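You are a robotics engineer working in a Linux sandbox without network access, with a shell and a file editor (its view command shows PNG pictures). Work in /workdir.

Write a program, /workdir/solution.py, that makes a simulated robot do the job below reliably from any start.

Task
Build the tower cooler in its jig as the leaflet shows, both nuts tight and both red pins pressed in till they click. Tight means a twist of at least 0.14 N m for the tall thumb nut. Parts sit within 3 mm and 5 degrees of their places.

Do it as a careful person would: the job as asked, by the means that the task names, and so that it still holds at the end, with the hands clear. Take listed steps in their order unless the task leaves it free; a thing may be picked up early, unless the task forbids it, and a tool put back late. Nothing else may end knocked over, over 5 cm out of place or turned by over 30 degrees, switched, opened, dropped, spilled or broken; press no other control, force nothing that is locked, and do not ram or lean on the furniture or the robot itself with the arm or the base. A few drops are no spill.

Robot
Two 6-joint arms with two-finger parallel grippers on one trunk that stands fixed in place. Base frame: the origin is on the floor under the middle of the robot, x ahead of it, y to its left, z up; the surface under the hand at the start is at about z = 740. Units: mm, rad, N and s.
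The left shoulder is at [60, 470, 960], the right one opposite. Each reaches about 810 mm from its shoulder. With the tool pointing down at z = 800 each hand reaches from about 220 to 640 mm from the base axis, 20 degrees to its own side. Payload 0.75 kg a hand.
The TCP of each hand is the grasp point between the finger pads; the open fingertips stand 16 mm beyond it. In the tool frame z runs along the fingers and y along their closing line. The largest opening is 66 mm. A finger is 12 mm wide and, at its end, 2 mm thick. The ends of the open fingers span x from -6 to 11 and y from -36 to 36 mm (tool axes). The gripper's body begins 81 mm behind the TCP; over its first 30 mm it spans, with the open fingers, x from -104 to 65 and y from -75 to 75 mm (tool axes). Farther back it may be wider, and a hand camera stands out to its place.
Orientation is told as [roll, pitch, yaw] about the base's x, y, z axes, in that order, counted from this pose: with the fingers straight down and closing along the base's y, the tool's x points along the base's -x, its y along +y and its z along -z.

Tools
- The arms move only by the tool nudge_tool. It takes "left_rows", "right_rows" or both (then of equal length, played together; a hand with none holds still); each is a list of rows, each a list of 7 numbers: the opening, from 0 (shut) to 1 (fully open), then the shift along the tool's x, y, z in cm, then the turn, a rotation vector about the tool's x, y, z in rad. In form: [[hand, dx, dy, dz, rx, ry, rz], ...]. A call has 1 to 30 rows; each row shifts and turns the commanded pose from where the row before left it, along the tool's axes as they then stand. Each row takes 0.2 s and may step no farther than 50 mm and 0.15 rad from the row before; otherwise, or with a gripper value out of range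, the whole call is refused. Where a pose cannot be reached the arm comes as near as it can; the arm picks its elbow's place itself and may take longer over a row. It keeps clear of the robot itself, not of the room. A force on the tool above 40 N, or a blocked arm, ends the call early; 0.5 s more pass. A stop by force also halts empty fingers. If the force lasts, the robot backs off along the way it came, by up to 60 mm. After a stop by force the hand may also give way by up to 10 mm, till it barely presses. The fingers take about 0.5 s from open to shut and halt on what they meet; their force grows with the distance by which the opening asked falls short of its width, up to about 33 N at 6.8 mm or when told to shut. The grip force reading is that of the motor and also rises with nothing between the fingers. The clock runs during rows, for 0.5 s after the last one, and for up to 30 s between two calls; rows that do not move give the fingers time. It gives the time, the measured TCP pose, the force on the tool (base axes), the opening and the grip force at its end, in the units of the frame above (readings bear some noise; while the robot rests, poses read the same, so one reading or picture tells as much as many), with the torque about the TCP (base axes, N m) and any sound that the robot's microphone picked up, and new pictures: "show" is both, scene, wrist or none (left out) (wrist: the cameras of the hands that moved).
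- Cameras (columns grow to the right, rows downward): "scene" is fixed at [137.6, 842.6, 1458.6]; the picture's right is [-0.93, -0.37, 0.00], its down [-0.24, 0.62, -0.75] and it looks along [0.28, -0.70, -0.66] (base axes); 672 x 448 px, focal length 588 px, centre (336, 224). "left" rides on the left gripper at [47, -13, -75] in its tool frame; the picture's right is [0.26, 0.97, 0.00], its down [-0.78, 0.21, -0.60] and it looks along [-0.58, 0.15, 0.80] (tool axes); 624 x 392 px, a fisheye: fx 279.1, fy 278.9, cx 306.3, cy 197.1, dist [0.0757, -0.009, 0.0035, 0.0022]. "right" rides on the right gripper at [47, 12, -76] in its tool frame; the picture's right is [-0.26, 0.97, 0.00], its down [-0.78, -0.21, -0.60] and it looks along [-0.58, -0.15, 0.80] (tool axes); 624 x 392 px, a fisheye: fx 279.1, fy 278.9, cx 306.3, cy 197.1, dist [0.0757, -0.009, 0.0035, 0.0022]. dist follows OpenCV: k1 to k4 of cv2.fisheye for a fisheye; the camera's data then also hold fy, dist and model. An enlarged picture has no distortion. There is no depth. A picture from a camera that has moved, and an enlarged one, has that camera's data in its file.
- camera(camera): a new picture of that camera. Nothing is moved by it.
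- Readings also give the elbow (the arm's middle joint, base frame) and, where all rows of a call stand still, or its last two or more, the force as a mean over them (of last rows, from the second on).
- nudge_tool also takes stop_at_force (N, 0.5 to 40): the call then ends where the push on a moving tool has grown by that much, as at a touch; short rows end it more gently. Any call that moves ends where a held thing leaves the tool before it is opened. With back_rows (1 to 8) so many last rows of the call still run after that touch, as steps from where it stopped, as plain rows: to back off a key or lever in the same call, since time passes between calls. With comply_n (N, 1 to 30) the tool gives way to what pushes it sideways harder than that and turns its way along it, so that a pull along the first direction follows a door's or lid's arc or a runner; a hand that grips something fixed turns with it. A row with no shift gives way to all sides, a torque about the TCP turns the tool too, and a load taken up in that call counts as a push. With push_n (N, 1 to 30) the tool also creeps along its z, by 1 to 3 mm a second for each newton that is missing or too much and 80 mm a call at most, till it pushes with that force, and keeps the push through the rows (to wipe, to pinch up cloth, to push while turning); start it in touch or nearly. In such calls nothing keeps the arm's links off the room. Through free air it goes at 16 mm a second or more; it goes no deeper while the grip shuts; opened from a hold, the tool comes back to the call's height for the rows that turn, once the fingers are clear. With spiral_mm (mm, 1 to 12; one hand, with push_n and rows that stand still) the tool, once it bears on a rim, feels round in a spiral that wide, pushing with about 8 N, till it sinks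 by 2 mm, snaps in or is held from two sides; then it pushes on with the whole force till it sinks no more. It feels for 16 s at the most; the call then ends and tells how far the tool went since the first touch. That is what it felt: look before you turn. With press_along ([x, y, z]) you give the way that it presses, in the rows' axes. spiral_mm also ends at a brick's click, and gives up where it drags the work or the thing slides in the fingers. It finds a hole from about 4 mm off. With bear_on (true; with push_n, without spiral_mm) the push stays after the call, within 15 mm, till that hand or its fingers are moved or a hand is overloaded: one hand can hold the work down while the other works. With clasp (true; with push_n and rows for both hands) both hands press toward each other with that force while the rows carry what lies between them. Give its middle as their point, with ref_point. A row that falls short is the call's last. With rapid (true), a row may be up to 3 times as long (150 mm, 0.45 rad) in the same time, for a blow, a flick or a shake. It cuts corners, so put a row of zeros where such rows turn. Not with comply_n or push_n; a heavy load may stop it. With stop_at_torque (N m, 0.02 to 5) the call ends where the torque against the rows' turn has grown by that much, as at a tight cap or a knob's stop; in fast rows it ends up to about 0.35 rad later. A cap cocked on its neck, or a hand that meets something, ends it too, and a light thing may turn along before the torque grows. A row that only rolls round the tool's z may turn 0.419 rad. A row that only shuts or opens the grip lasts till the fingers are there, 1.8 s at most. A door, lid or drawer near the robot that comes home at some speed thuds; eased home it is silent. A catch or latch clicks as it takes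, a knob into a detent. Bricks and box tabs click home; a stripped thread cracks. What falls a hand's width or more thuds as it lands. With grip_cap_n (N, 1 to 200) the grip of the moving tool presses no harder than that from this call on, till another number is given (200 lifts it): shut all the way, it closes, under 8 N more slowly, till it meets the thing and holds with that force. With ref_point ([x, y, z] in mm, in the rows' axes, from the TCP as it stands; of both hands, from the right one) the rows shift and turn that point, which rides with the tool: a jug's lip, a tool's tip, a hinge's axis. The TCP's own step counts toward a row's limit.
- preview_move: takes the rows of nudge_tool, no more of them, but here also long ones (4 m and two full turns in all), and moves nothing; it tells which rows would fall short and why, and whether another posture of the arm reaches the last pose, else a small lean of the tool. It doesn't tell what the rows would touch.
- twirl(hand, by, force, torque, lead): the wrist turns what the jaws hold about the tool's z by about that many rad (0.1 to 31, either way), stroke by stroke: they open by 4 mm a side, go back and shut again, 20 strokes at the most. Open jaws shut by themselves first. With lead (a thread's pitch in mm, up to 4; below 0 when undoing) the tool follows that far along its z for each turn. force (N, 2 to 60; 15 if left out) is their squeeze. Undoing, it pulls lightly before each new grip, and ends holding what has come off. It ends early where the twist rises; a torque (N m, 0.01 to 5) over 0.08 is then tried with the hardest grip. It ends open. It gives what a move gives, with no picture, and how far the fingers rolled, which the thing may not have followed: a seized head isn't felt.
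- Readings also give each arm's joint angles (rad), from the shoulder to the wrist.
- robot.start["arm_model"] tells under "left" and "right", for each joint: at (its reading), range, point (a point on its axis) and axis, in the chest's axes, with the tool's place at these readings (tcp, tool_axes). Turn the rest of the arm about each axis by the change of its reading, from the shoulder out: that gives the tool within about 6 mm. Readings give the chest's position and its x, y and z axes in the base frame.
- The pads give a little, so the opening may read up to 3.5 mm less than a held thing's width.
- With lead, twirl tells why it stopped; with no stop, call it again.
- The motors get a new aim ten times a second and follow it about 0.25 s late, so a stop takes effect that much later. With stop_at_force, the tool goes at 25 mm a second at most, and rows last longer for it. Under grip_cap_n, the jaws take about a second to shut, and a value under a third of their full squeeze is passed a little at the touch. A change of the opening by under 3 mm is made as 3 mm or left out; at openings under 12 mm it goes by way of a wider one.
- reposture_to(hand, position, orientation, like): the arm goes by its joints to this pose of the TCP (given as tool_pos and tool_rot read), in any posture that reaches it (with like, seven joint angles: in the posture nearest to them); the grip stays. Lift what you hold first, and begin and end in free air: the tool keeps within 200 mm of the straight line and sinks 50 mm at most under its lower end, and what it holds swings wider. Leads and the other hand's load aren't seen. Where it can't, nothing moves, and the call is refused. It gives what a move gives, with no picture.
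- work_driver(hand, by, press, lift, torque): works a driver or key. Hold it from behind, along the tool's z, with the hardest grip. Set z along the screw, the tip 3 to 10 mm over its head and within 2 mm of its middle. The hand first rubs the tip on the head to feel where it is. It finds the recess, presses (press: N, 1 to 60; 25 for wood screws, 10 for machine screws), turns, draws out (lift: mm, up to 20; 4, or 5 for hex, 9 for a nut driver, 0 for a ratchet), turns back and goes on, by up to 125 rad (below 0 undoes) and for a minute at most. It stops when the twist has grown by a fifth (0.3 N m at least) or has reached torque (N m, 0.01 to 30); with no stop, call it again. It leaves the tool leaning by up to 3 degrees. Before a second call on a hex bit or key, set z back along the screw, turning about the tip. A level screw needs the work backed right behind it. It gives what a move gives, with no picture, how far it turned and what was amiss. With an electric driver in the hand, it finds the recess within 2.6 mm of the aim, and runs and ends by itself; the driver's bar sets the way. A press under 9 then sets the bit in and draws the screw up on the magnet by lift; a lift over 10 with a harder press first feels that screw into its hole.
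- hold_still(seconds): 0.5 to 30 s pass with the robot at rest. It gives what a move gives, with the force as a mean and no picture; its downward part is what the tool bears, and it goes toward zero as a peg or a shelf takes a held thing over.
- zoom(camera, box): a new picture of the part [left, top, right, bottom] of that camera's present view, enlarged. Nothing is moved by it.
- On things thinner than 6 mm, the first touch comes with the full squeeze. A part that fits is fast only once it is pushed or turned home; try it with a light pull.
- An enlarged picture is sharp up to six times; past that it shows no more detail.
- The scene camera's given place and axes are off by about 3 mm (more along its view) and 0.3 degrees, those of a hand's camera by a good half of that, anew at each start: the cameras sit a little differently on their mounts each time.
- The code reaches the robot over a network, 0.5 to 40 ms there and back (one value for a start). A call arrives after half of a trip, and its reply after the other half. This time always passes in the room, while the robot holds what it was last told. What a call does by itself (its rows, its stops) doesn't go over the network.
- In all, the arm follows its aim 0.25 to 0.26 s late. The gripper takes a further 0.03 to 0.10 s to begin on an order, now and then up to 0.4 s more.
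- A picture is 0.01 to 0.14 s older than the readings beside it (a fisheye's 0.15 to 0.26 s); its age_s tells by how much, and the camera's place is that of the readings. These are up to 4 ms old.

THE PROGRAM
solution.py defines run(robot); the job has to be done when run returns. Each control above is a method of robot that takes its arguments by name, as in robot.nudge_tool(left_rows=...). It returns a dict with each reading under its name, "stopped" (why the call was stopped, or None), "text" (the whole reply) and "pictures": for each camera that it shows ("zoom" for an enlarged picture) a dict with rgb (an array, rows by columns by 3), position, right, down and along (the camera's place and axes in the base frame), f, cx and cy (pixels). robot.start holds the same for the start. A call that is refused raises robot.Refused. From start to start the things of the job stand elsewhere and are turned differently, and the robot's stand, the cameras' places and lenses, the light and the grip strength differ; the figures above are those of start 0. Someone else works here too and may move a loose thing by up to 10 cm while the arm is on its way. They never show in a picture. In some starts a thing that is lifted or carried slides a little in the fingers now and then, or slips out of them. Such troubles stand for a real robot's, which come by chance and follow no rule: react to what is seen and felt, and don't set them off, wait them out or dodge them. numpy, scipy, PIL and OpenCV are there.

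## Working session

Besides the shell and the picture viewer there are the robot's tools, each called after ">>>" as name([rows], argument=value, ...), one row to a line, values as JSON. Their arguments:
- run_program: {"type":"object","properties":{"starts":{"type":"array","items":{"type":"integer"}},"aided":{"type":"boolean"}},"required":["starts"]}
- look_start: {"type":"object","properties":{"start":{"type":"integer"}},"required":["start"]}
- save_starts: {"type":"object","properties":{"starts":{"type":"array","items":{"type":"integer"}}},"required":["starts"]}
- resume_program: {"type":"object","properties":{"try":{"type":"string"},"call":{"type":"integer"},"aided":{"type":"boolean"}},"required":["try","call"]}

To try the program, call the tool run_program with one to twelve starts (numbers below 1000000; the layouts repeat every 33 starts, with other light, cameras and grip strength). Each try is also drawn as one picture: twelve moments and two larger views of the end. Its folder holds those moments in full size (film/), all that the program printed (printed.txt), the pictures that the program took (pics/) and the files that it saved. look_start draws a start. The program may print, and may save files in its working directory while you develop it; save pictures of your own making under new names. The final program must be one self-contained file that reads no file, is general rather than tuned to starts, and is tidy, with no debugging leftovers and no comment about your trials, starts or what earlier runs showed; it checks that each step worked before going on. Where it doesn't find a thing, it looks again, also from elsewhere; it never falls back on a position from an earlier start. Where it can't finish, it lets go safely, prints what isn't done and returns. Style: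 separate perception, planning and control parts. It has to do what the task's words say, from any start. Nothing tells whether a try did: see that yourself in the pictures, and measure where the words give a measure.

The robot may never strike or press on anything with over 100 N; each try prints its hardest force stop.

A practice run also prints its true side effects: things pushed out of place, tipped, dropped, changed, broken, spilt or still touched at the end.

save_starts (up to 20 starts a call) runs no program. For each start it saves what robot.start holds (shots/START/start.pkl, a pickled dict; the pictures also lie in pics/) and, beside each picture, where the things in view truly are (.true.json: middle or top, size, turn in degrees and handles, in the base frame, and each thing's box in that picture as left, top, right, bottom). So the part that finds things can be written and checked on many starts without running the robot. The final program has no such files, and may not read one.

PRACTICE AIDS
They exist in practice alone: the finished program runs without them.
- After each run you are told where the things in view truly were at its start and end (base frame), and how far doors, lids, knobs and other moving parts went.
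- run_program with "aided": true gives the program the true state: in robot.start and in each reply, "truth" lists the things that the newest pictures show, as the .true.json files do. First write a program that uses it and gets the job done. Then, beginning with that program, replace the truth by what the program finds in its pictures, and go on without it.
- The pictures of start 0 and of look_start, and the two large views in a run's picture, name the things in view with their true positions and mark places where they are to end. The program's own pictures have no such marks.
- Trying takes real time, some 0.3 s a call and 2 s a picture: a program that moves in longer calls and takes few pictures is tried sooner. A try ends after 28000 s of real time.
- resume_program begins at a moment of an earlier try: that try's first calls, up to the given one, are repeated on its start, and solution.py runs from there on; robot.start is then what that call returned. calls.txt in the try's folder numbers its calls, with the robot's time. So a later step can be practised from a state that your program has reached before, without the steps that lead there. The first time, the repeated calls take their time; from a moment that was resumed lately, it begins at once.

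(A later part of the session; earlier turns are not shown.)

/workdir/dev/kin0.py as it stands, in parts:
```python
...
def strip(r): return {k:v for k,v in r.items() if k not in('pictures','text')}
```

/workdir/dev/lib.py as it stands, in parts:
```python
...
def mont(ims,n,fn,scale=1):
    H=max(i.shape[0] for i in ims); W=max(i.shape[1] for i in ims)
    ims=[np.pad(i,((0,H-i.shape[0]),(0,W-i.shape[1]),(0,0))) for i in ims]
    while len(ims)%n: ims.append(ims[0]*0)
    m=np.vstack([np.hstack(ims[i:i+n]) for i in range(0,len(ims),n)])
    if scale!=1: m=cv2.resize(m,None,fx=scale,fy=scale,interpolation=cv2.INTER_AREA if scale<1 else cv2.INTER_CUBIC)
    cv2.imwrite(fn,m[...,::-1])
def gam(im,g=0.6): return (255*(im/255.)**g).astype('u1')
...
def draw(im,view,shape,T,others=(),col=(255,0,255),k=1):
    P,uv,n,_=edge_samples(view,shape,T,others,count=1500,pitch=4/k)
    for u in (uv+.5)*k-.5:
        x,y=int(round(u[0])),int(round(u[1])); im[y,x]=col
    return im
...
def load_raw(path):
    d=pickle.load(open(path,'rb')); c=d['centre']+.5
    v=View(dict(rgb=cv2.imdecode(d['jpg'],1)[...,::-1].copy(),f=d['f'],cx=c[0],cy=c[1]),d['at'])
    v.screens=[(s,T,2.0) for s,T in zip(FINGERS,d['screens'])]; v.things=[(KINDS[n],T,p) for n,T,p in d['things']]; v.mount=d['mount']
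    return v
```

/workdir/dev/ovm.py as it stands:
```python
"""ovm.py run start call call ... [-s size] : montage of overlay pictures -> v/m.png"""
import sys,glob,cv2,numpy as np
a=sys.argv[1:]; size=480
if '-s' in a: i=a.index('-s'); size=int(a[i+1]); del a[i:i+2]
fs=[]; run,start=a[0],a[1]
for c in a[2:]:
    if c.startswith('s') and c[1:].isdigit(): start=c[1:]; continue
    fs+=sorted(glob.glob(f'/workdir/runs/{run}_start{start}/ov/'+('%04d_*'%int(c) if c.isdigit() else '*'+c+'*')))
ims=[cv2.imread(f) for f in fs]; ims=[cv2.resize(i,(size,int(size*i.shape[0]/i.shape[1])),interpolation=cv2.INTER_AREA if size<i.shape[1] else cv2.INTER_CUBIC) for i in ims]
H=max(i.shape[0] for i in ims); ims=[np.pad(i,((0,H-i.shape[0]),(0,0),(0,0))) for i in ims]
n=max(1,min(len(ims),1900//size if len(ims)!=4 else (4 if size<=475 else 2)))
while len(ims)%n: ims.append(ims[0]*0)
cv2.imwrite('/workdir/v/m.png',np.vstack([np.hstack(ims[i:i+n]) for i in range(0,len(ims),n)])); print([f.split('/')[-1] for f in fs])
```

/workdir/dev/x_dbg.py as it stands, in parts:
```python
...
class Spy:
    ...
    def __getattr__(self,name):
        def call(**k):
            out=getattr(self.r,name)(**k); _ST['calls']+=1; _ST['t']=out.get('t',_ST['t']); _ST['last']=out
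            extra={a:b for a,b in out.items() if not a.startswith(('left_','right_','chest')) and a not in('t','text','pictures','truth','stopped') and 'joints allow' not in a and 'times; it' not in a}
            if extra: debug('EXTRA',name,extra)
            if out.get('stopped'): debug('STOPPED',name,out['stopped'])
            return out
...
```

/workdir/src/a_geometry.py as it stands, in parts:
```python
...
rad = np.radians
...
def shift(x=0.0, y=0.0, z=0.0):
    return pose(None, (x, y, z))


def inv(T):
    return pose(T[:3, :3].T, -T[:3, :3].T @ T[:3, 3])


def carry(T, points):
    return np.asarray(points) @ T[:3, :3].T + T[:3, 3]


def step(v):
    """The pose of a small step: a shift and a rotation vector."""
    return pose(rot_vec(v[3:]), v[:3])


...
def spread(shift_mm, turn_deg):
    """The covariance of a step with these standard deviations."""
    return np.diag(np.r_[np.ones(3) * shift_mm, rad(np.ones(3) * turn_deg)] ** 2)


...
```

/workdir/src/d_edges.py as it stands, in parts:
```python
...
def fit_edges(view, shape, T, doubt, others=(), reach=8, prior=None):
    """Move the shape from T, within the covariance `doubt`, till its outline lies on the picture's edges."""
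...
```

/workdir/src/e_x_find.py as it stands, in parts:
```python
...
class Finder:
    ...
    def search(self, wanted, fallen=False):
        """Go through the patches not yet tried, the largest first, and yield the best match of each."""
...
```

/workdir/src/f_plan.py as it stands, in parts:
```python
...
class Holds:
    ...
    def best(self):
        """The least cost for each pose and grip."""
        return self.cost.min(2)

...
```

View /workdir/v/m.png

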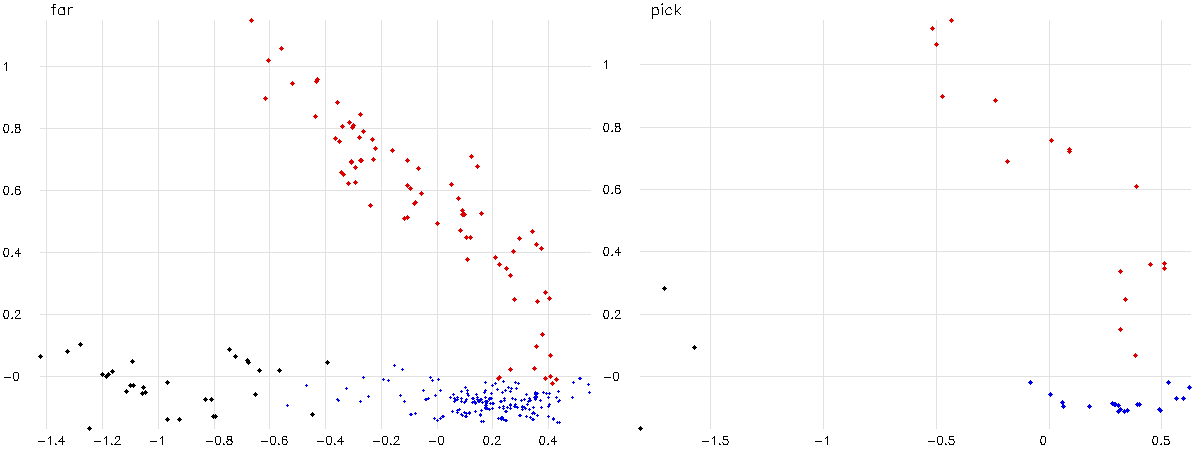

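```bash
cd /workdir; dev/lg 022 10 | awk '/CHECKPOINT 3/,/CHECKPOINT 5/' | grep -v eased | cut -c1-130 | head -120
```

```text
[299 355] CHECKPOINT 3 call 299 cpu 25 wall 404
[299 355] MOVE heat pipe [ 493.27 -206.23 798.46] right direct 6.2 lean 7.0 7.0
[300 358] EXTRA nudge_tool {'stops so far': '1, the hardest at 40 N'}
[301 358] pick fit heat pipe 0.73 256 [-0.9 0.1 -0. 0.2 0.9 0.2]
[302 359] EXTRA nudge_tool {'stops so far': '1, the hardest at 40 N'}
[303 359] EXTRA nudge_tool {'stops so far': '1, the hardest at 40 N'}
[304 360] EXTRA nudge_tool {'stops so far': '1, the hardest at 40 N'}
[305 361] EXTRA nudge_tool {'stops so far': '1, the hardest at 40 N'}
[306 362] EXTRA nudge_tool {'stops so far': '1, the hardest at 40 N'}
[307 363] EXTRA nudge_tool {'stops so far': '1, the hardest at 40 N'}
[307 363] gripped 4.8 22.5 [ 0. -0.5 0.9 0.1 0.1 -0.2]
[308 364] EXTRA nudge_tool {'stops so far': '1, the hardest at 40 N'}
[309 371] EXTRA nudge_tool {'stops so far': '1, the hardest at 40 N'}
[310 371] load fit 0.77 413 [0. 0.7 0.5 0.5 0.2 0.2]
[310 371] jig fit 0.62 500 [462.79 -5.56 740.08]
[311 372] EXTRA nudge_tool {'stops so far': '1, the hardest at 40 N'}
[312 372] EXTRA nudge_tool {'stops so far': '1, the hardest at 40 N'}
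[313 373] EXTRA nudge_tool {'stops so far': '1, the hardest at 40 N'}
[314 373] load fit 0.76 413 [ 0. -0. 0.3 -0.1 -0.2 -0.2]
[314 373] jig fit 0.62 500 [462.81 -5.52 740.08]
[315 374] EXTRA nudge_tool {'stops so far': '1, the hardest at 40 N'}
[316 375] EXTRA nudge_tool {'stops so far': '1, the hardest at 40 N'}
[316 375] at [-2.19 -0.36 32.38] [-0.28 0.12 0.47] [0.9 1.9 0.8] 4.8
[317 376] EXTRA nudge_tool {'stops so far': '1, the hardest at 40 N'}
[317 376] at [-2. 0.05 31.33] [-0.16 0.09 0.04] [2.6 1.5 0.9] 4.8
[318 377] EXTRA nudge_tool {'stops so far': '1, the hardest at 40 N'}
[318 377] at [-2.13 -0.13 30.33] [-0.15 0.21 -0.07] [-5.7 -7.1 -1.3] 4.8
[319 377] EXTRA nudge_tool {'stops so far': '1, the hardest at 40 N'}
[319 377] at [-2.23 -0.41 28.3 ] [-0.2 0.27 -0.07] [-3.1 -2.7 0.3] 4.8
[320 378] EXTRA nudge_tool {'stops so far': '1, the hardest at 40 N'}
[320 378] at [ 0.21 1.34 27.14] [ 0.12 -0.05 -0.13] [-0.2 1. 1.8] 4.8
[321 379] EXTRA nudge_tool {'stops so far': '1, the hardest at 40 N'}
[321 379] at [ 0.79 1.36 23.43] [ 0.11 -0.16 -0.11] [0.6 2.7 2.3] 4.8
[322 380] EXTRA nudge_tool {'stops so far': '1, the hardest at 40 N'}
[322 380] at [ 1.59 2.1 15.21] [ 0.12 -0.15 0.04] [-0.1 1. 3. ] 4.8
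[323 380] EXTRA nudge_tool {'stops so far': '1, the hardest at 40 N'}
[323 380] at [ 3.4 1.4 13.3] [ 0.34 -0.23 -0.14] [-0.4 -0.7 5.7] 4.8
[324 384] EXTRA nudge_tool {'stops so far': '1, the hardest at 40 N'}
[324 384] rubbed 2
[324 384] at [-1.59 -1.13 5.22] [-0.45 0.58 -0. ] [0.6 1. 1.1] 4.8
[325 384] EXTRA nudge_tool {'stops so far': '1, the hardest at 40 N'}
[325 384] at [ 0.16 -0.93 0.42] [-0.18 0.28 0.08] [0.3 2.6 3.7] 4.8
[326 385] EXTRA nudge_tool {'stops so far': '1, the hardest at 40 N'}
[327 386] EXTRA nudge_tool {'stops so far': '1, the hardest at 40 N'}
[328 386] jig fit 0.62 500 [462.8 -5.51 740.08]
[328 386] seated fit 0.8 279 [-0.2 -0.1 -0.1 0.2 0.8 -0.1]
[329 386] CHECKPOINT 4 call 329 cpu 26 wall 434
[329 386] MOVE bridge [ 414.67 -293.46 757.85] right direct 1.0 lean 14.0 14.0
[330 393] EXTRA nudge_tool {'stops so far': '1, the hardest at 40 N'}
[331 393] pick fit bridge 0.85 500 [ 1.2 2.2 -0. -0. 0. 0. ]
[332 394] EXTRA nudge_tool {'stops so far': '1, the hardest at 40 N'}
[333 395] EXTRA nudge_tool {'stops so far': '1, the hardest at 40 N'}
[334 396] EXTRA nudge_tool {'stops so far': '1, the hardest at 40 N'}
[335 396] EXTRA nudge_tool {'stops so far': '1, the hardest at 40 N'}
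[336 397] EXTRA nudge_tool {'stops so far': '1, the hardest at 40 N'}
[337 399] EXTRA nudge_tool {'stops so far': '1, the hardest at 40 N'}
[337 399] gripped 43.5 22.3 [ 0.1 0.1 1.6 -0. 0.1 -0. ]
[338 400] EXTRA nudge_tool {'stops so far': '1, the hardest at 40 N'}
[339 404] EXTRA nudge_tool {'stops so far': '1, the hardest at 40 N'}
[340 404] load fit 0.71 500 [ 1. 0.4 0.4 0.1 -0.7 0. ]
[340 404] jig fit 0.58 500 [462.74 -5.48 740.08]
[340 404] guide 0.63 500 [-0.15 0.51 0.09]
[341 405] EXTRA nudge_tool {'stops so far': '1, the hardest at 40 N'}
[342 406] EXTRA nudge_tool {'stops so far': '1, the hardest at 40 N'}
[343 407] EXTRA nudge_tool {'stops so far': '1, the hardest at 40 N'}
[344 407] load fit 0.7 500 [-0.1 -0. 0.1 -0. 0.1 -0. ]
[344 407] jig fit 0.56 500 [462.78 -5.45 740.08]
[344 407] guide 0.66 313 [-0.1 0.59 0.15]
[345 408] EXTRA nudge_tool {'stops so far': '1, the hardest at 40 N'}
[346 409] EXTRA nudge_tool {'stops so far': '1, the hardest at 40 N'}
[346 409] at [ 0.47 0.71 29.41] [ 0.04 -0.22 -0.17] [ 2.4 2.1 -0.2] 43.5
[347 409] EXTRA nudge_tool {'stops so far': '1, the hardest at 40 N'}
[347 409] at [-0.09 0.34 25.51] [ 0.05 -0.21 -0.03] [ 2.4 3.8 -0.6] 43.5
[348 410] EXTRA nudge_tool {'stops so far': '1, the hardest at 40 N'}
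[348 410] at [-1.36 -0.03 23.79] [-0.03 0.19 -0.03] [-4. -3. -0.2] 43.5
[349 411] EXTRA nudge_tool {'stops so far': '1, the hardest at 40 N'}
[349 411] at [-1.66 -0.01 20.79] [-0.02 0.3 -0.05] [-1.6 -2.5 1. ] 43.5
[350 412] EXTRA nudge_tool {'stops so far': '1, the hardest at 40 N'}
[350 412] at [ 0.34 1.22 15.99] [ 0.34 -0.27 -0.04] [ 1.1 1. -0.4] 43.5
[351 412] EXTRA nudge_tool {'stops so far': '1, the hardest at 40 N'}
[351 412] at [ 0.66 1.09 12.7 ] [ 0.4 -0.38 0. ] [0.2 0.9 0.7] 43.5
[352 413] EXTRA nudge_tool {'stops so far': '1, the hardest at 40 N'}
[353 415] EXTRA nudge_tool {'stops so far': '1, the hardest at 40 N'}
[354 415] jig fit 0.57 500 [462.8 -5.45 740.09]
[354 415] seated fit 0.63 500 [ 0.1 -0.5 -0. -0.6 -1.3 -0.9]
[355 415] CHECKPOINT 5 call 355 cpu 28 wall 462
```

```bash
cd /workdir; sed -i "s/'times; it' not in a}/'times; it' not in a and 'so far' not in a}/" dev/x_dbg.py; sed -i 's/-e blob/-e blob -e "so far"/' dev/lg; dev/lg 022 10 | awk '/CHECKPOINT 1/,/CHECKPOINT 3/' | grep -v -e eased | cut -c1-110 | head -150
```

```text
[84 139] CHECKPOINT 1 call 84 cpu 19 wall 190
[84 139] MOVE heat pipe [ 566.89 -206.01 798.63] right direct 0.8 lean 21.0 21.0
[86 143] pick fit heat pipe 0.81 297 [ 0.8 0. -0. -0. -0.9 -0.1]
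[92 148] gripped 4.8 21.7 [-1.3 0.7 0.2 0. -0. 0.3]
[95 152] load fit 0.74 453 [-0.2 0.4 -0.1 0.4 -0. 0.8]
[95 152] jig fit 0.72 500 [461.92 -5.39 740.01]
[99 154] load fit 0.77 441 [ 0. 0. 0.1 -0. -0. 0. ]
[99 154] jig fit 0.7 500 [461.9 -5.4 740. ]
[101 156] at [ 1.08 -0.54 35.17] [ 0.1 0.2 -0.24] [1. 2.3 1.1] 4.8
[102 157] at [ 0.42 -0.7 33.51] [ 0.2 0.08 -0.16] [2.7 2.2 1.1] 4.8
[103 158] at [ 0.63 0.08 31.88] [0.05 0.2 0.03] [1.4 2.7 1.5] 4.8
[104 158] at [-0.28 1.76 29. ] [-0.27 0.17 0.3 ] [0.7 0.9 1.5] 4.8
[105 159] at [-0.14 0.82 22.8 ] [-0.34 0.06 0.24] [1.6 1.7 2.7] 4.8
[106 160] at [-0.47 1.07 14.84] [-0.44 0.07 0.33] [1.8 1.8 1.3] 4.8
[107 161] at [-0.05 0.24 9.16] [-0.24 0.07 -0.08] [0.6 1.5 1.7] 4.8
[108 161] at [ 0.18 -0.31 5.97] [-0.08 -0.01 -0.02] [0.7 1.7 2. ] 4.8
[109 162] at [ 0.2 -0.37 1.17] [-0.08 0.05 -0.05] [-0.5 1. 2.4] 4.8
[110 163] at [ 0.97 0.78 -0.33] [-0.27 0.25 -0.13] [-0.8 0.6 5.8] 4.8
[113 165] jig fit 0.69 500 [461.88 -5.4 740.01]
[113 165] seated fit 0.85 302 [ 0.1 -0.1 0. -0.1 -0.4 -0.1]
[114 165] CHECKPOINT 2 call 114 cpu 20 wall 221
[114 165] MOVE heat pipe [ 529.75 -206.21 798.58] right direct 0.4 lean 14.0 14.0
[116 171] pick fit heat pipe 0.69 208 [-0.2 0. -0. 0. -1.4 0.3]
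[122 176] gripped 4.8 21.8 [ 2.2 -0.6 0.4 -0. 0.3 -0. ]
[125 181] load fit 0.42 280 [ 3.3 -0.8 4.2 1.8 -2. -1.3]
[125 181] jig fit 0.68 500 [461.89 -5.35 740.03]
[129 184] load fit 0.69 199 [ 3.5 -0.2 -0. -0.4 0.2 1.3]
[129 184] jig fit 0.67 500 [461.92 -5.32 740.03]
[131 186] at [ 1.72 -0.5 35.7 ] [-0.01 0.18 -0.14] [0.7 2. 1.7] 3.4
[132 187] at [ 1.88 -0.17 33.6 ] [-0.01 0.19 -0.25] [1.2 1.7 1.4] 3.4
[133 188] at [ 1.19 0.44 32. ] [-0.01 0.19 -0.24] [2.3 2. 3.4] 3.4
[134 188] at [ 0.01 0.66 31.52] [-0.03 0.02 -0.24] [-2.7 -1.8 0.1] 3.4
[135 189] at [ 1.06 0.62 30.11] [-0.06 0.25 -0.03] [1.8 3.1 9.6] 3.4
[136 192] rubbed 2
[136 192] at [ 0.87 -2.21 29.43] [ 0.16 0.11 -0.07] [-5.2 -7.2 3.3] 3.4
[137 193] at [ 0.98 -2.09 29.29] [ 0.26 -0.02 -0.11] [-4.7 -6.3 8.3] 3.4
[138 196] rubbed 3
[138 196] at [ 0.49 -2.78 29.29] [ 0.26 -0.02 -0.1 ] [-5. -6.8 4. ] 3.4
[143 200] load fit 0.7 188 [ 0.4 0.4 -0.3 1. 0.4 0.3]
[143 200] jig fit 0.63 500 [461.94 -5.23 740.03]
[145 202] at [-0.47 1.36 36.7 ] [-0.47 0.19 -0.09] [1.9 1.5 1.9] 3.4
[146 202] at [-0.85 -0.05 33.94] [-0.09 0.04 -0.18] [-5.1 -6.1 -1.7] 3.4
[147 203] at [-1.21 -0.59 29.74] [ 0.17 -0.16 -0.11] [-4.7 -6. -1.6] 3.4
[148 204] at [-0.73 -0. 29.17] [ 0.07 -0.1 -0.09] [-5.6 -5.6 2. ] 3.4
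[149 205] at [ 1.66 1.61 29.49] [-0.28 0.4 -0.1 ] [-4.2 -5.7 7.1] 3.4
[150 208] rubbed 2
[150 208] at [ 0.66 0.77 29.04] [0.09 0.13 0.03] [-5.8 -8.2 3.8] 3.4
[151 208] at [ 1.58 1.27 29.18] [-0.02 0.26 -0.18] [-6.5 -7.4 6.8] 3.4
[152 212] rubbed 3
[152 212] at [ 0.32 0.62 29.26] [ 0.07 0.02 -0.21] [-7.1 -8.5 1.8] 3.4
[157 215] load fit 0.72 155 [ 0.5 0.2 -0.4 0.2 0.3 0. ]
[157 215] jig fit 0.6 500 [461.97 -5.24 740.02]
[159 217] at [ 2.02 -0.17 35.29] [ 0.26 0.1 -0.16] [-2.1 -2.8 -0.3] 3.4
[160 218] at [ 1.94 0.41 32.2 ] [ 0.15 0.11 -0.01] [1.4 2.5 3.4] 3.1
[161 218] at [ 0.28 -0.49 27.93] [ 0.3 -0.13 -0.19] [4. 5.1 5.6] 3.1
[162 219] at [ 0.85 -1.02 26.19] [ 0.27 0.16 -0.16] [5.2 5.3 9.4] 3.4
[163 222] rubbed 2
[163 222] at [ 0.45 -2.87 25.33] [-0.05 0.29 -0.1 ] [-1.7 -2.8 4.6] 3.4
[164 223] at [ 1.67 -1.16 25.41] [-0.3 0.54 0.03] [-0.1 -1.9 9.8] 3.4
[165 226] rubbed 3
[165 226] at [ 0.29 -4.26 24.8 ] [-0.06 0.17 -0.15] [1.8 1.8 8.9] 3.4
[166 228] TROUBLE Mishap('the heat pipe would not go into its seat')
[169 229] load fit 0.87 135 [-2.8 -0.3 0.2 -1.1 1.7 -0.5]
[174 236] MOVE heat pipe [ 573.08 -205.95 799.12] right direct 0.4 lean 14.0 14.0
[176 242] pick fit heat pipe 0.56 277 [ 1.9 -4.7 -0.1 0.1 -0. -2.1]
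[182 248] gripped 4.8 21.9 [-3. -2.1 -0.4 -0.1 -0.2 0.3]
[185 253] load fit 0.55 443 [-0.1 0.4 0.4 -1.1 0.6 -0.5]
[185 253] jig fit 0.62 500 [462.3 -5.29 740.06]
[189 255] load fit 0.52 446 [-1.6 0.4 -3.6 0.8 -2. -0.4]
[189 255] jig fit 0.61 500 [462.27 -5.3 740.06]
[191 257] at [-1.13 0.29 36.31] [ 0.04 -0.04 -0.11] [1. 1.3 1. ] 4.8
[192 258] at [-0.88 0.39 34.66] [-0.07 0.03 -0. ] [1.4 1.8 1.8] 4.8
[193 259] at [-1.08 0.6 33.76] [-0.07 0.03 0. ] [0.7 1.2 1.5] 4.8
[194 260] at [-0.19 -0.19 31.91] [ 0.05 0.02 -0.02] [0.6 1.1 1.1] 4.8
[195 260] at [-0.15 0.23 28.84] [-0.07 -0.04 0.08] [1.8 1.8 1.4] 4.8
[196 261] at [-1.02 -0.42 23.64] [-0.07 -0.04 0.23] [0.8 2. 1.2] 4.8
[197 262] at [ 0.6 -0.3 18.37] [-0.11 0.2 0.05] [1.6 0.5 1.4] 4.8
[198 263] at [ 0.74 -0.33 8.34] [-0.07 0.08 -0.03] [1. 1. 1.7] 4.8
[199 263] at [0.73 0.1 4.53] [-0.07 0.08 -0.02] [0.4 0.3 2.5] 4.8
[200 264] at [1.47 0.4 2.78] [-0.17 0.2 0.08] [1. 0.2 3.6] 4.8
[201 265] at [ 1.53 0.12 -0.98] [-0.06 0.19 0.13] [1.1 0.3 3.2] 4.8
[202 266] at [ 2.2 -0.06 -3.93] [-0.16 0.31 0.18] [2.1 1.1 4.7] 4.8
[207 270] load fit 0.57 442 [-4.7 -0.7 -3.3 -1. -1. -0.5]
[207 270] jig fit 0.61 500 [462.27 -5.31 740.06]
[209 272] at [ 1.16 0.22 40.84] [-0.54 0.45 -0.07] [0.2 1.3 1.6] 4.8
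[210 272] at [-0.29 -2.13 32.67] [ 0.3 -0.17 -0.22] [-5.8 -5.9 -0.4] 4.8
[211 273] at [-0.47 -2.01 31.15] [ 0.34 -0.29 -0.29] [-4.5 -5.2 -1. ] 4.8
[212 274] at [ 1.36 0.37 30.82] [-0.07 0.02 -0.09] [-0.7 -1.1 0.3] 4.8
[213 275] at [ 1.7 1.92 25.74] [-0.34 0.16 -0.09] [1.7 2.8 1.4] 4.8
[214 275] at [ 1.54 1.75 20.63] [-0.34 0.15 -0. ] [1.6 1.6 0.4] 4.8
[215 276] at [ 1.22 2.21 13.68] [-0.45 0.27 0.08] [0.2 1.4 2.8] 4.8
[216 279] rubbed 2
[216 279] at [-3.93 -0.15 3.61] [ 0.65 -0.59 0.09] [-1.7 -2.1 -0.4] 4.8
[217 280] at [-0.04 0.09 -2.38] [ 0.08 -0.12 0.32] [1.5 1.4 0.5] 4.8
[218 281] at [ 0.41 0.72 -3.48] [-0.14 0.01 0.29] [-2.5 -2.4 1.2] 4.8
[219 282] at [ 0.35 0.35 -5.02] [-0.04 -0.1 0.03] [-1.5 -2.5 0.8] 4.8
[224 286] load fit 0.59 420 [0.5 0.2 1.5 0.7 1.1 0. ]
[224 286] jig fit 0.62 500 [462.26 -5.32 740.05]
[226 287] at [-2.25 -2.35 32.16] [ 0.57 -0.42 0.31] [-2.9 -3.2 0.7] 4.8
[227 288] at [-1.99 -1.6 31.01] [ 0.45 -0.4 -0.11] [-5.6 -6. -1. ] 4.8
[228 289] at [-0.15 1. 28.04] [ 0.08 -0.1 0.02] [1.8 2.5 0.2] 4.8
[229 290] at [-0.87 0.85 22.06] [-0.03 -0.16 0.21] [2.4 2.5 1.3] 4.8
[230 290] at [-0.46 1.67 18.71] [-0.19 0.02 0.23] [1.9 3. 0.6] 4.8
[231 291] at [ 1.51 3.03 13.46] [-0.57 0.28 -0.03] [1.1 1.8 1.9] 4.8
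[232 292] at [1.54 1.98 7.41] [-0.51 0.27 0.06] [1.5 1.6 0.8] 4.8
[233 293] at [1.78 0.44 2.01] [-0.3 0.2 -0.21] [1.6 2.1 1.1] 4.8
[234 293] at [ 2.01 -0.15 -1.06] [-0.18 0.31 -0.11] [0.8 1.4 1. ] 4.8
[235 294] at [ 0.33 -0.89 -6.68] [ 0.07 -0.05 -0.23] [-2.3 -4.7 1. ] 4.8
[236 296] TROUBLE Mishap('the heat pipe would not go into its seat')
[239 298] load fit 0.67 340 [-0.4 -0.1 -0.5 -0.2 0.2 -0.3]
[247 307] MOVE heat pipe [ 566.92 -205.86 799.13] right direct 6.4 lean 14.0 14.0
[249 313] pick fit heat pipe 0.54 206 [-1.4 -3.6 0. -0. -0.2 0.4]
[258 320] gripped 3.4 22.1 [-0.3 -0. 4. 0.1 -0.2 0.2]
[260 322] STOPPED nudge_tool stopped in row 3 (right hand): the force on the tool passed its limit at 40 N (th
[261 323] TROUBLE Mishap('the right arm was stopped: stopped in row 3 (right hand): the force on the tool pass
[264 325] load fit 0.76 276 [-5.6 0.7 -4.3 1.1 -3.3 0.7]
[270 331] MOVE heat pipe [ 569.59 -207.49 799.14] right direct 6.4 lean 14.0 14.0
[272 332] pick fit heat pipe 0.5 205 [ 1. -6.4 0. 0. -0.1 -1. ]
[278 338] gripped 4.8 21.8 [ 0.9 2.9 1.8 -0.4 0.2 -0.1]
[281 342] load fit 0.85 317 [-2.1 -0.7 2.9 -0.6 -1.2 0.1]
[281 342] jig fit 0.65 500 [462.82 -5.5 740.07]
[285 345] load fit 0.81 301 [-0.2 -0.1 0.7 -0. -0.1 -0. ]
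[285 345] jig fit 0.64 500 [462.83 -5.55 740.07]
[287 347] at [ 0.21 -0.42 34.4 ] [ 0.16 -0.09 -0.17] [0.3 0.3 0.9] 4.8
[288 348] at [ 0.51 0.19 30.03] [ 0.06 -0.09 -0.01] [ 0.1 -0.1 1.7] 4.8
[289 348] at [ 0.87 0.7 24.93] [0.07 0.03 0.02] [1.4 2.7 2.2] 4.8
[290 349] at [ 0.11 0.14 20.02] [ 0.06 0.03 -0.06] [1.6 1.3 0.9] 4.8
[291 350] at [ 0.11 0.47 13.7 ] [0.06 0.02 0.09] [-0.1 1.1 2.2] 4.8
[292 351] at [-0.73 0.01 7.69] [0.06 0.01 0.13] [3.3 3.2 1. ] 4.8
[293 351] at [-0.42 0.21 5.23] [-0.05 0.02 0.11] [1.7 3.1 1.1] 4.8
[294 352] at [-0.42 0.33 1.32] [-0.05 0.01 0.24] [1.3 2.1 2. ] 4.8
[295 353] at [ 0.45 0.23 -1.37] [-0.04 0.19 0.09] [1.4 2.1 6.8] 4.8
[298 355] jig fit 0.63 500 [462.82 -5.53 740.07]
[298 355] seated fit 0.68 239 [-0.4 0.9 -0.1 0.7 -0.5 0.7]
[299 355] CHECKPOINT 3 call 299 cpu 25 wall 404
```

```bash
cd /workdir; python3 dev/ovm.py 022 10 116 125 129 157 176 185 207 249 272 281 298 328 -s 470
```

```text
['0116_pick0.jpg', '0125_over1.jpg', '0129_over2.jpg', '0157_over4.jpg', '0176_pick5.jpg', '0185_over6.jpg', '0207_over8.jpg', '0249_pick0.jpg', '0272_pick1.jpg', '0281_over2.jpg', '0298_seated4.jpg', '0328_seated8.jpg']
```

View /workdir/v/m.png

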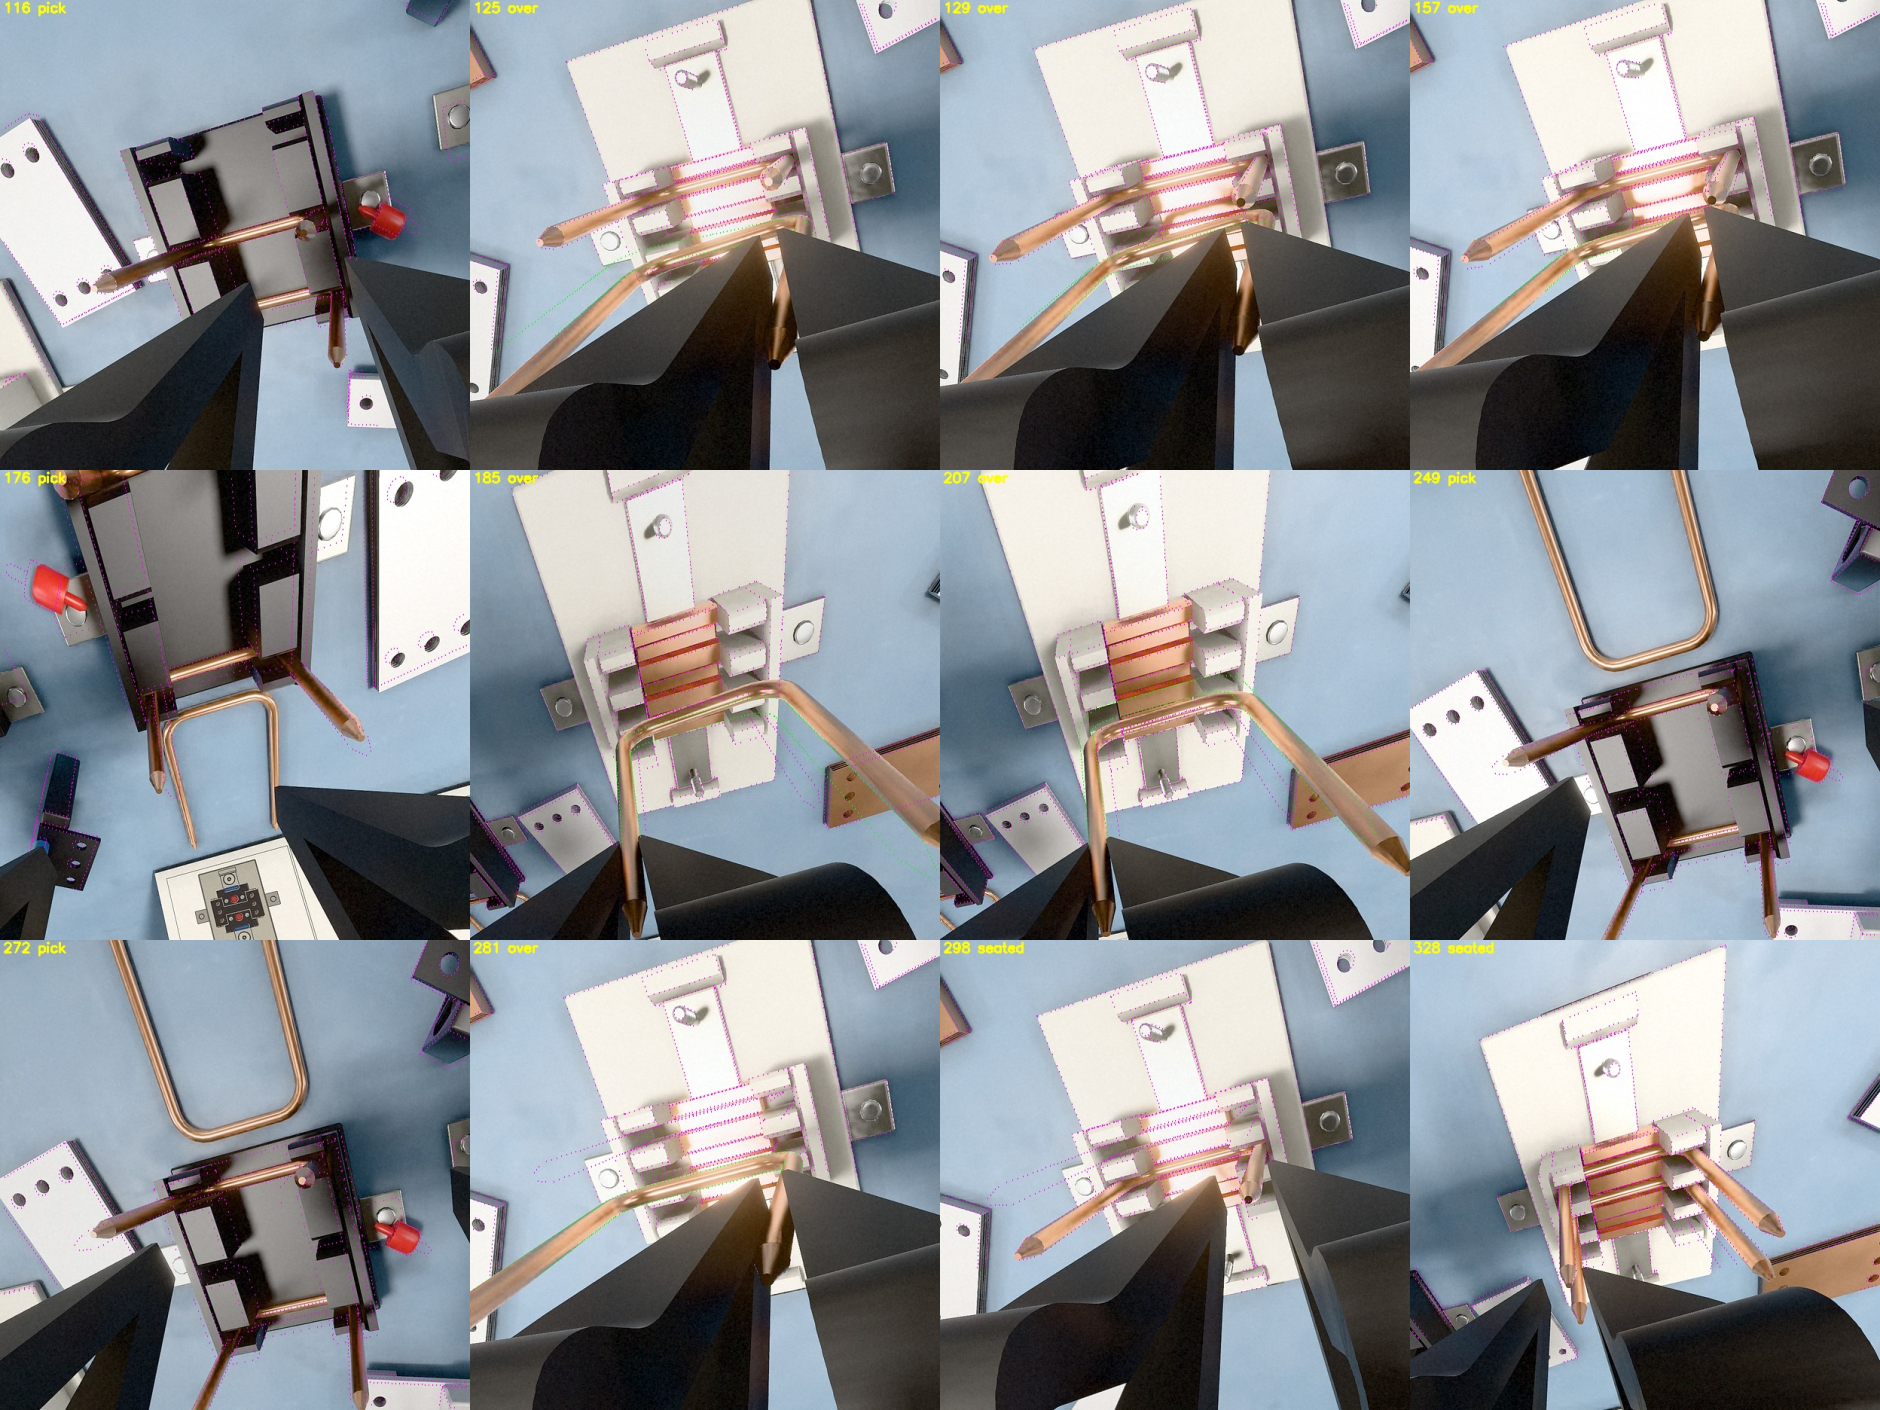

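```bash
cd /workdir; ls runs/022_start10/pics | sed -n 40,60p | tr '\n' ' '; grep -n -E "^ *(12[0-9]|16[0-9]|17[0-3])[ .:]" runs/022_start10/calls.txt | cut -c1-150 | head -30; ls runs/022_start10/film
```

```text
049_zoom.png 052_zoom.json 052_zoom.png 056_zoom.json 056_zoom.png 058_zoom.json 058_zoom.png 061_zoom.json 061_zoom.png 065_zoom.json 065_zoom.png 067_zoom.json 067_zoom.png 070_zoom.json 070_zoom.png 080_zoom.json 080_zoom.png 085_zoom.json 085_zoom.png 100_zoom.json 100_zoom.png 120:120 174.8 s nudge_tool
121:121 175.5 s nudge_tool
122:122 176.5 s nudge_tool
123:123 177.8 s nudge_tool
124:124 181.2 s nudge_tool
125:125 181.3 s zoom
126:126 182.6 s nudge_tool
127:127 183.6 s nudge_tool
128:128 184.4 s nudge_tool
129:129 184.5 s zoom
160:160 217.5 s nudge_tool
161:161 218.3 s nudge_tool
162:162 219.1 s nudge_tool
163:163 222.2 s nudge_tool
164:164 223.2 s nudge_tool
165:165 226.3 s nudge_tool
166:166 227.5 s nudge_tool
167:167 228.3 s reposture_to
168:168 229.3 s nudge_tool
169:169 229.4 s zoom
170:170 232.7 s nudge_tool
171:171 233.4 s nudge_tool
172:172 234.2 s nudge_tool
173:173 235.1 s nudge_tool
00_0s.png
01_55s.png
02_115s.png
03_181s.png
04_255s.png
05_393s.png
06_544s.png
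07_787s.png
08_920s.png
09_1133s.png
10_1325s.png
11_1588s.png
```

```bash
cd /workdir; ls runs/022_start10/pics/*.png | wc -l; ls runs/022_start10/pics/*.png | xargs -n1 basename | tr '\n' ' ' | cut -c1-900; echo; cat > dev/p2.py <<'E'
from lib import *
ims=[]
for c in (95,125,129,143,157,185,189,207,281):
    v=load_raw(glob.glob('/workdir/runs/022_start10/raw/%04d_*'%c)[0])
    k,T,p=[t for t in v.things if t[2]=='held'][0]
    rng=np.random.default_rng(0); best=[]
    G=v.mount@T   # in tool
    pad=shift(z=11)
    for i in range(150):
        d=np.r_[rng.normal(size=3)*(4,.5,4),rad(rng.normal(size=3)*(2,5,8))]*(i>0)
        S=inv(v.mount)@pad@step(d)@inv(pad)@G
        f=fit_edges(v,k.shape,S,spread(5,8),(),12)
        best.append((f.score,f.samples,f.T))
    best.sort(key=lambda b:-b[0]*min(b[1],250)**.3)
    print(c,'was',(G[:3,3]).round(1))
    for s,n,U in best[:1]:
        H=v.mount@U; leg=min((carry(H,(0,y,80)) for y in(32,-32)),key=norm)
        ax=H[:3,2]; at=leg+ax*(11-leg[2])/ax[2]; h=(inv(H)@np.r_[at,1])[2]
        print('   ',round(s,2),n,'leg at pad z=11',at.round(1),'height on leg',h.round(1),'axis',ax.round(2),'y',H[:3,1].round(2), sum(b[0]>s-.03 for b in best))
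    ims.append(draw(gam(v.rgb,.8).copy(),v,k.shape,best[0][2],col=(0,255,0)))
mont(ims[1:7],3,'/workdir/v/m.png',.7)
E
cd dev; python3 p2.py
```

```text
99
000_left.png 000_right.png 000_scene.png 006_zoom.png 008_zoom.png 012_zoom.png 014_zoom.png 017_zoom.png 019_zoom.png 021_zoom.png 024_zoom.png 028_zoom.png 031_zoom.png 033_zoom.png 036_zoom.png 038_zoom.png 040_zoom.png 043_zoom.png 045_zoom.png 049_zoom.png 052_zoom.png 056_zoom.png 058_zoom.png 061_zoom.png 065_zoom.png 067_zoom.png 070_zoom.png 080_zoom.png 085_zoom.png 100_zoom.png 101_zoom.png 1022_zoom.png 1026_zoom.png 1029_zoom.png 104_zoom.png 1143_zoom.png 1145_zoom.png 114_zoom.png 118_zoom.png 1262_zoom.png 1265_zoom.png 1268_zoom.png 133_zoom.png 134_zoom.png 137_zoom.png 147_zoom.png 151_zoom.png 166_zoom.png 182_zoom.png 195_zoom.png 203_zoom.png 212_zoom.png 217_zoom.png 236_zoom.png 254_zoom.png 269_zoom.png 280_zoom.png 296_zoom.png 304_zoom.png 314_zoom.png 318_zoom.png 332_zoom.png 333_zoom.png 335_zoom.png 344_zoom.png 349_zoom.png 363_zoom.png 364_zoom.png 367_zo

95 was [34.  31.8 90. ]
    0.74 454 leg at pad z=11 [ 2.7 -0.4 11. ] height on leg 85.2 axis [-0.36 -0.   -0.93] y [-0.02 -1.    0.01] 12
125 was [-20.7 -28.9  90.6]
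    0.78 222 leg at pad z=11 [ -8.6 -12.8  11. ] height on leg 73.7 axis [ 0.11 -0.21 -0.97] y [ 0.15  0.97 -0.19] 1
129 was [-25.1 -28.7  90.4]
    0.79 244 leg at pad z=11 [-5.5  0.5 11. ] height on leg 85.2 axis [ 0.19 -0.04 -0.98] y [ 0.07  1.   -0.03] 2
143 was [-26.3 -27.4  91. ]
    0.82 193 leg at pad z=11 [ -8.7 -11.5  11. ] height on leg 75.4 axis [ 0.16 -0.17 -0.97] y [ 0.12  0.98 -0.16] 4
157 was [-27.4 -27.3  91.3]
    0.83 181 leg at pad z=11 [-8.1 -8.8 11. ] height on leg 78.3 axis [ 0.18 -0.14 -0.97] y [ 0.11  0.99 -0.12] 9
185 was [21.1 30.  94.7]
    0.71 453 leg at pad z=11 [ 6.7 -0.3 11. ] height on leg 78.0 axis [-0.23  0.01 -0.97] y [-0.04 -1.    0.  ] 3
189 was [25.9 31.1 97.1]
    0.66 445 leg at pad z=11 [ 3.3 -1.  11. ] height on leg 84.7 axis [-0.23  0.   -0.97] y [-0.11 -0.99  0.02] 4
207 was [ 32.1  30.3 100.4]
    0.7 435 leg at pad z=11 [ 3.5 -1.  11. ] height on leg 87.1 axis [-0.25  0.   -0.97] y [-0.05 -1.    0.01] 3
281 was [-19.1 -32.3  91.6]
    0.87 322 leg at pad z=11 [-0.   0.4 11. ] height on leg 80.7 axis [ 0.22  0.   -0.97] y [0.01 1.   0.01] 4
```

```bash
cd /workdir; python3 - <<'E'
import re,glob,numpy as np,collections
S=collections.defaultdict(list)
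for d in sorted(glob.glob('runs/022_start*')):
    kind=None;g=None;lean=None
    for l in open(d+'/log.txt'):
        m=re.search(r'(MOVE|RESCUE) ([a-z ]+) \[',l)
        if m: kind=m[2]; lean=l.split('lean')[-1].strip() if 'lean' in l else ''
        if 'gripped' in l: g=re.sub(' +',' ',l.split('gripped')[1].strip()); first=True
        m=re.search(r'\[(\d+) \d+\] load fit ([\d.]+) (\d+) \[(.*)\]',l)
        if m:
            v=np.array(m[4].split(),float); S[kind].append(float(m[2]))
            if np.abs(v).max()>3 or float(m[2])<.55: print(d[-7:],m[1],kind,m[2],m[3],v,'| 1st' if first else '|',g if first else '',lean if first else '')
            first=False
for k,v in S.items(): print(k,len(v),np.percentile(v,[0,10,25,50,90]).round(2))
E
```

```text
_start0 302 thumb nut 0.75 318 [ 0.7  0.1  1.   0.1 -7.5 -1. ] |  
_start0 475 thumb nut 0.54 328 [-0.1  0.2  0.4  0.3 -0.4 -0.4] | 1st 20.6 32.9 [ 0.1 1.1 -0.2 -0.1 -0. 0.1] 15.0 90.0
start10 125 heat pipe 0.42 280 [ 3.3 -0.8  4.2  1.8 -2.  -1.3] | 1st 4.8 21.8 [ 2.2 -0.6 0.4 -0. 0.3 -0. ] 14.0 14.0
start10 129 heat pipe 0.69 199 [ 3.5 -0.2 -0.  -0.4  0.2  1.3] |  
start10 189 heat pipe 0.52 446 [-1.6  0.4 -3.6  0.8 -2.  -0.4] |  
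start10 207 heat pipe 0.57 442 [-4.7 -0.7 -3.3 -1.  -1.  -0.5] |  
start10 264 heat pipe 0.76 276 [-5.6  0.7 -4.3  1.1 -3.3  0.7] | 1st 3.4 22.1 [-0.3 -0. 4. 0.1 -0.2 0.2] 14.0 14.0
start17 184 heat pipe 0.58 403 [ 0.4 -1.1 -0.1 -1.9  3.8 -0.8] | 1st 4.5 23.2 [ 0.4 -0.5 0.1 0.2 -0.2 0.3] 35.0 35.0
start17 233 bridge 0.54 500 [ 0.1 -0.  -0.1 -0.1 -0.2  0. ] |  
start17 342 thumb nut 0.5 326 [-0.9  0.5  1.5 -0.3  2.3  0.2] | 1st 21.0 22.9 [ 0.2 1.1 0.6 -0.1 0. 0.1] 5.0 85.0
_start4 643 aluminium pack 0.57 500 [-0.4  0.  -3.9 -0.9  2.5 -0.1] | 1st 49.0 24.4 [ 0.8 -0.8 1.4 0.1 0.2 0. ] 0.0 0.0
_start4 677 aluminium pack 0.86 500 [ 1.8  0.1 -3.4 -0.   1.   0.1] | 1st 48.8 24.1 [ 0.3 0.1 1.6 -0.1 0.2 -0.1] 42.0 42.0
_start4 837 fan 0.52 481 [-0.1 -0.   0.1  0.   0.   0.1] |  
_start7 47 base 0.72 500 [ 1.5  0.8 -1.1 -0.2 -3.8  0.3] | 1st 51.8 33.0 [ 0.1 0.5 0.1 -0.1 0.1 0.1] 7.0 7.0
_start7 51 base 0.7 500 [ 0.8  0.  -0.8 -0.  -3.5 -0.1] |  
_start7 215 thumb nut 0.61 193 [ 0.3  0.1 -0.3  0.5 -4.4 -0.6] |  
_start7 778 fan 0.44 500 [-1.1  0.5 -4.   1.4 -1.2  0.8] | 1st 26.9 32.7 [-1.4 -0.3 1.3 0.3 -0.1 -0.2] 21.0 21.0
_start7 782 fan 0.52 500 [-1.3  0.2  0.6  0.3  1.   0.5] |  
_start9 291 thumb nut 0.53 336 [ 0.1  0.3  0.3  0.  -0.6  0.1] | 1st 21.0 33.0 [ 0.7 0.7 1.4 0.1 0.1 -0. ] 0.0 90.0
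base 17 [0.59 0.63 0.66 0.67 0.76]
heat pipe 60 [0.42 0.66 0.72 0.76 0.85]
bridge 17 [0.54 0.56 0.59 0.69 0.71]
thumb nut 59 [0.5  0.61 0.64 0.68 0.77]
copper pack 27 [0.59 0.78 0.83 0.86 0.9 ]
aluminium pack 21 [0.57 0.71 0.78 0.81 0.86]
cover 4 [0.74 0.76 0.78 0.82 0.86]
fan 8 [0.44 0.5  0.52 0.56 0.66]
red pin 5 [0.77 0.79 0.82 0.82 0.84]
```

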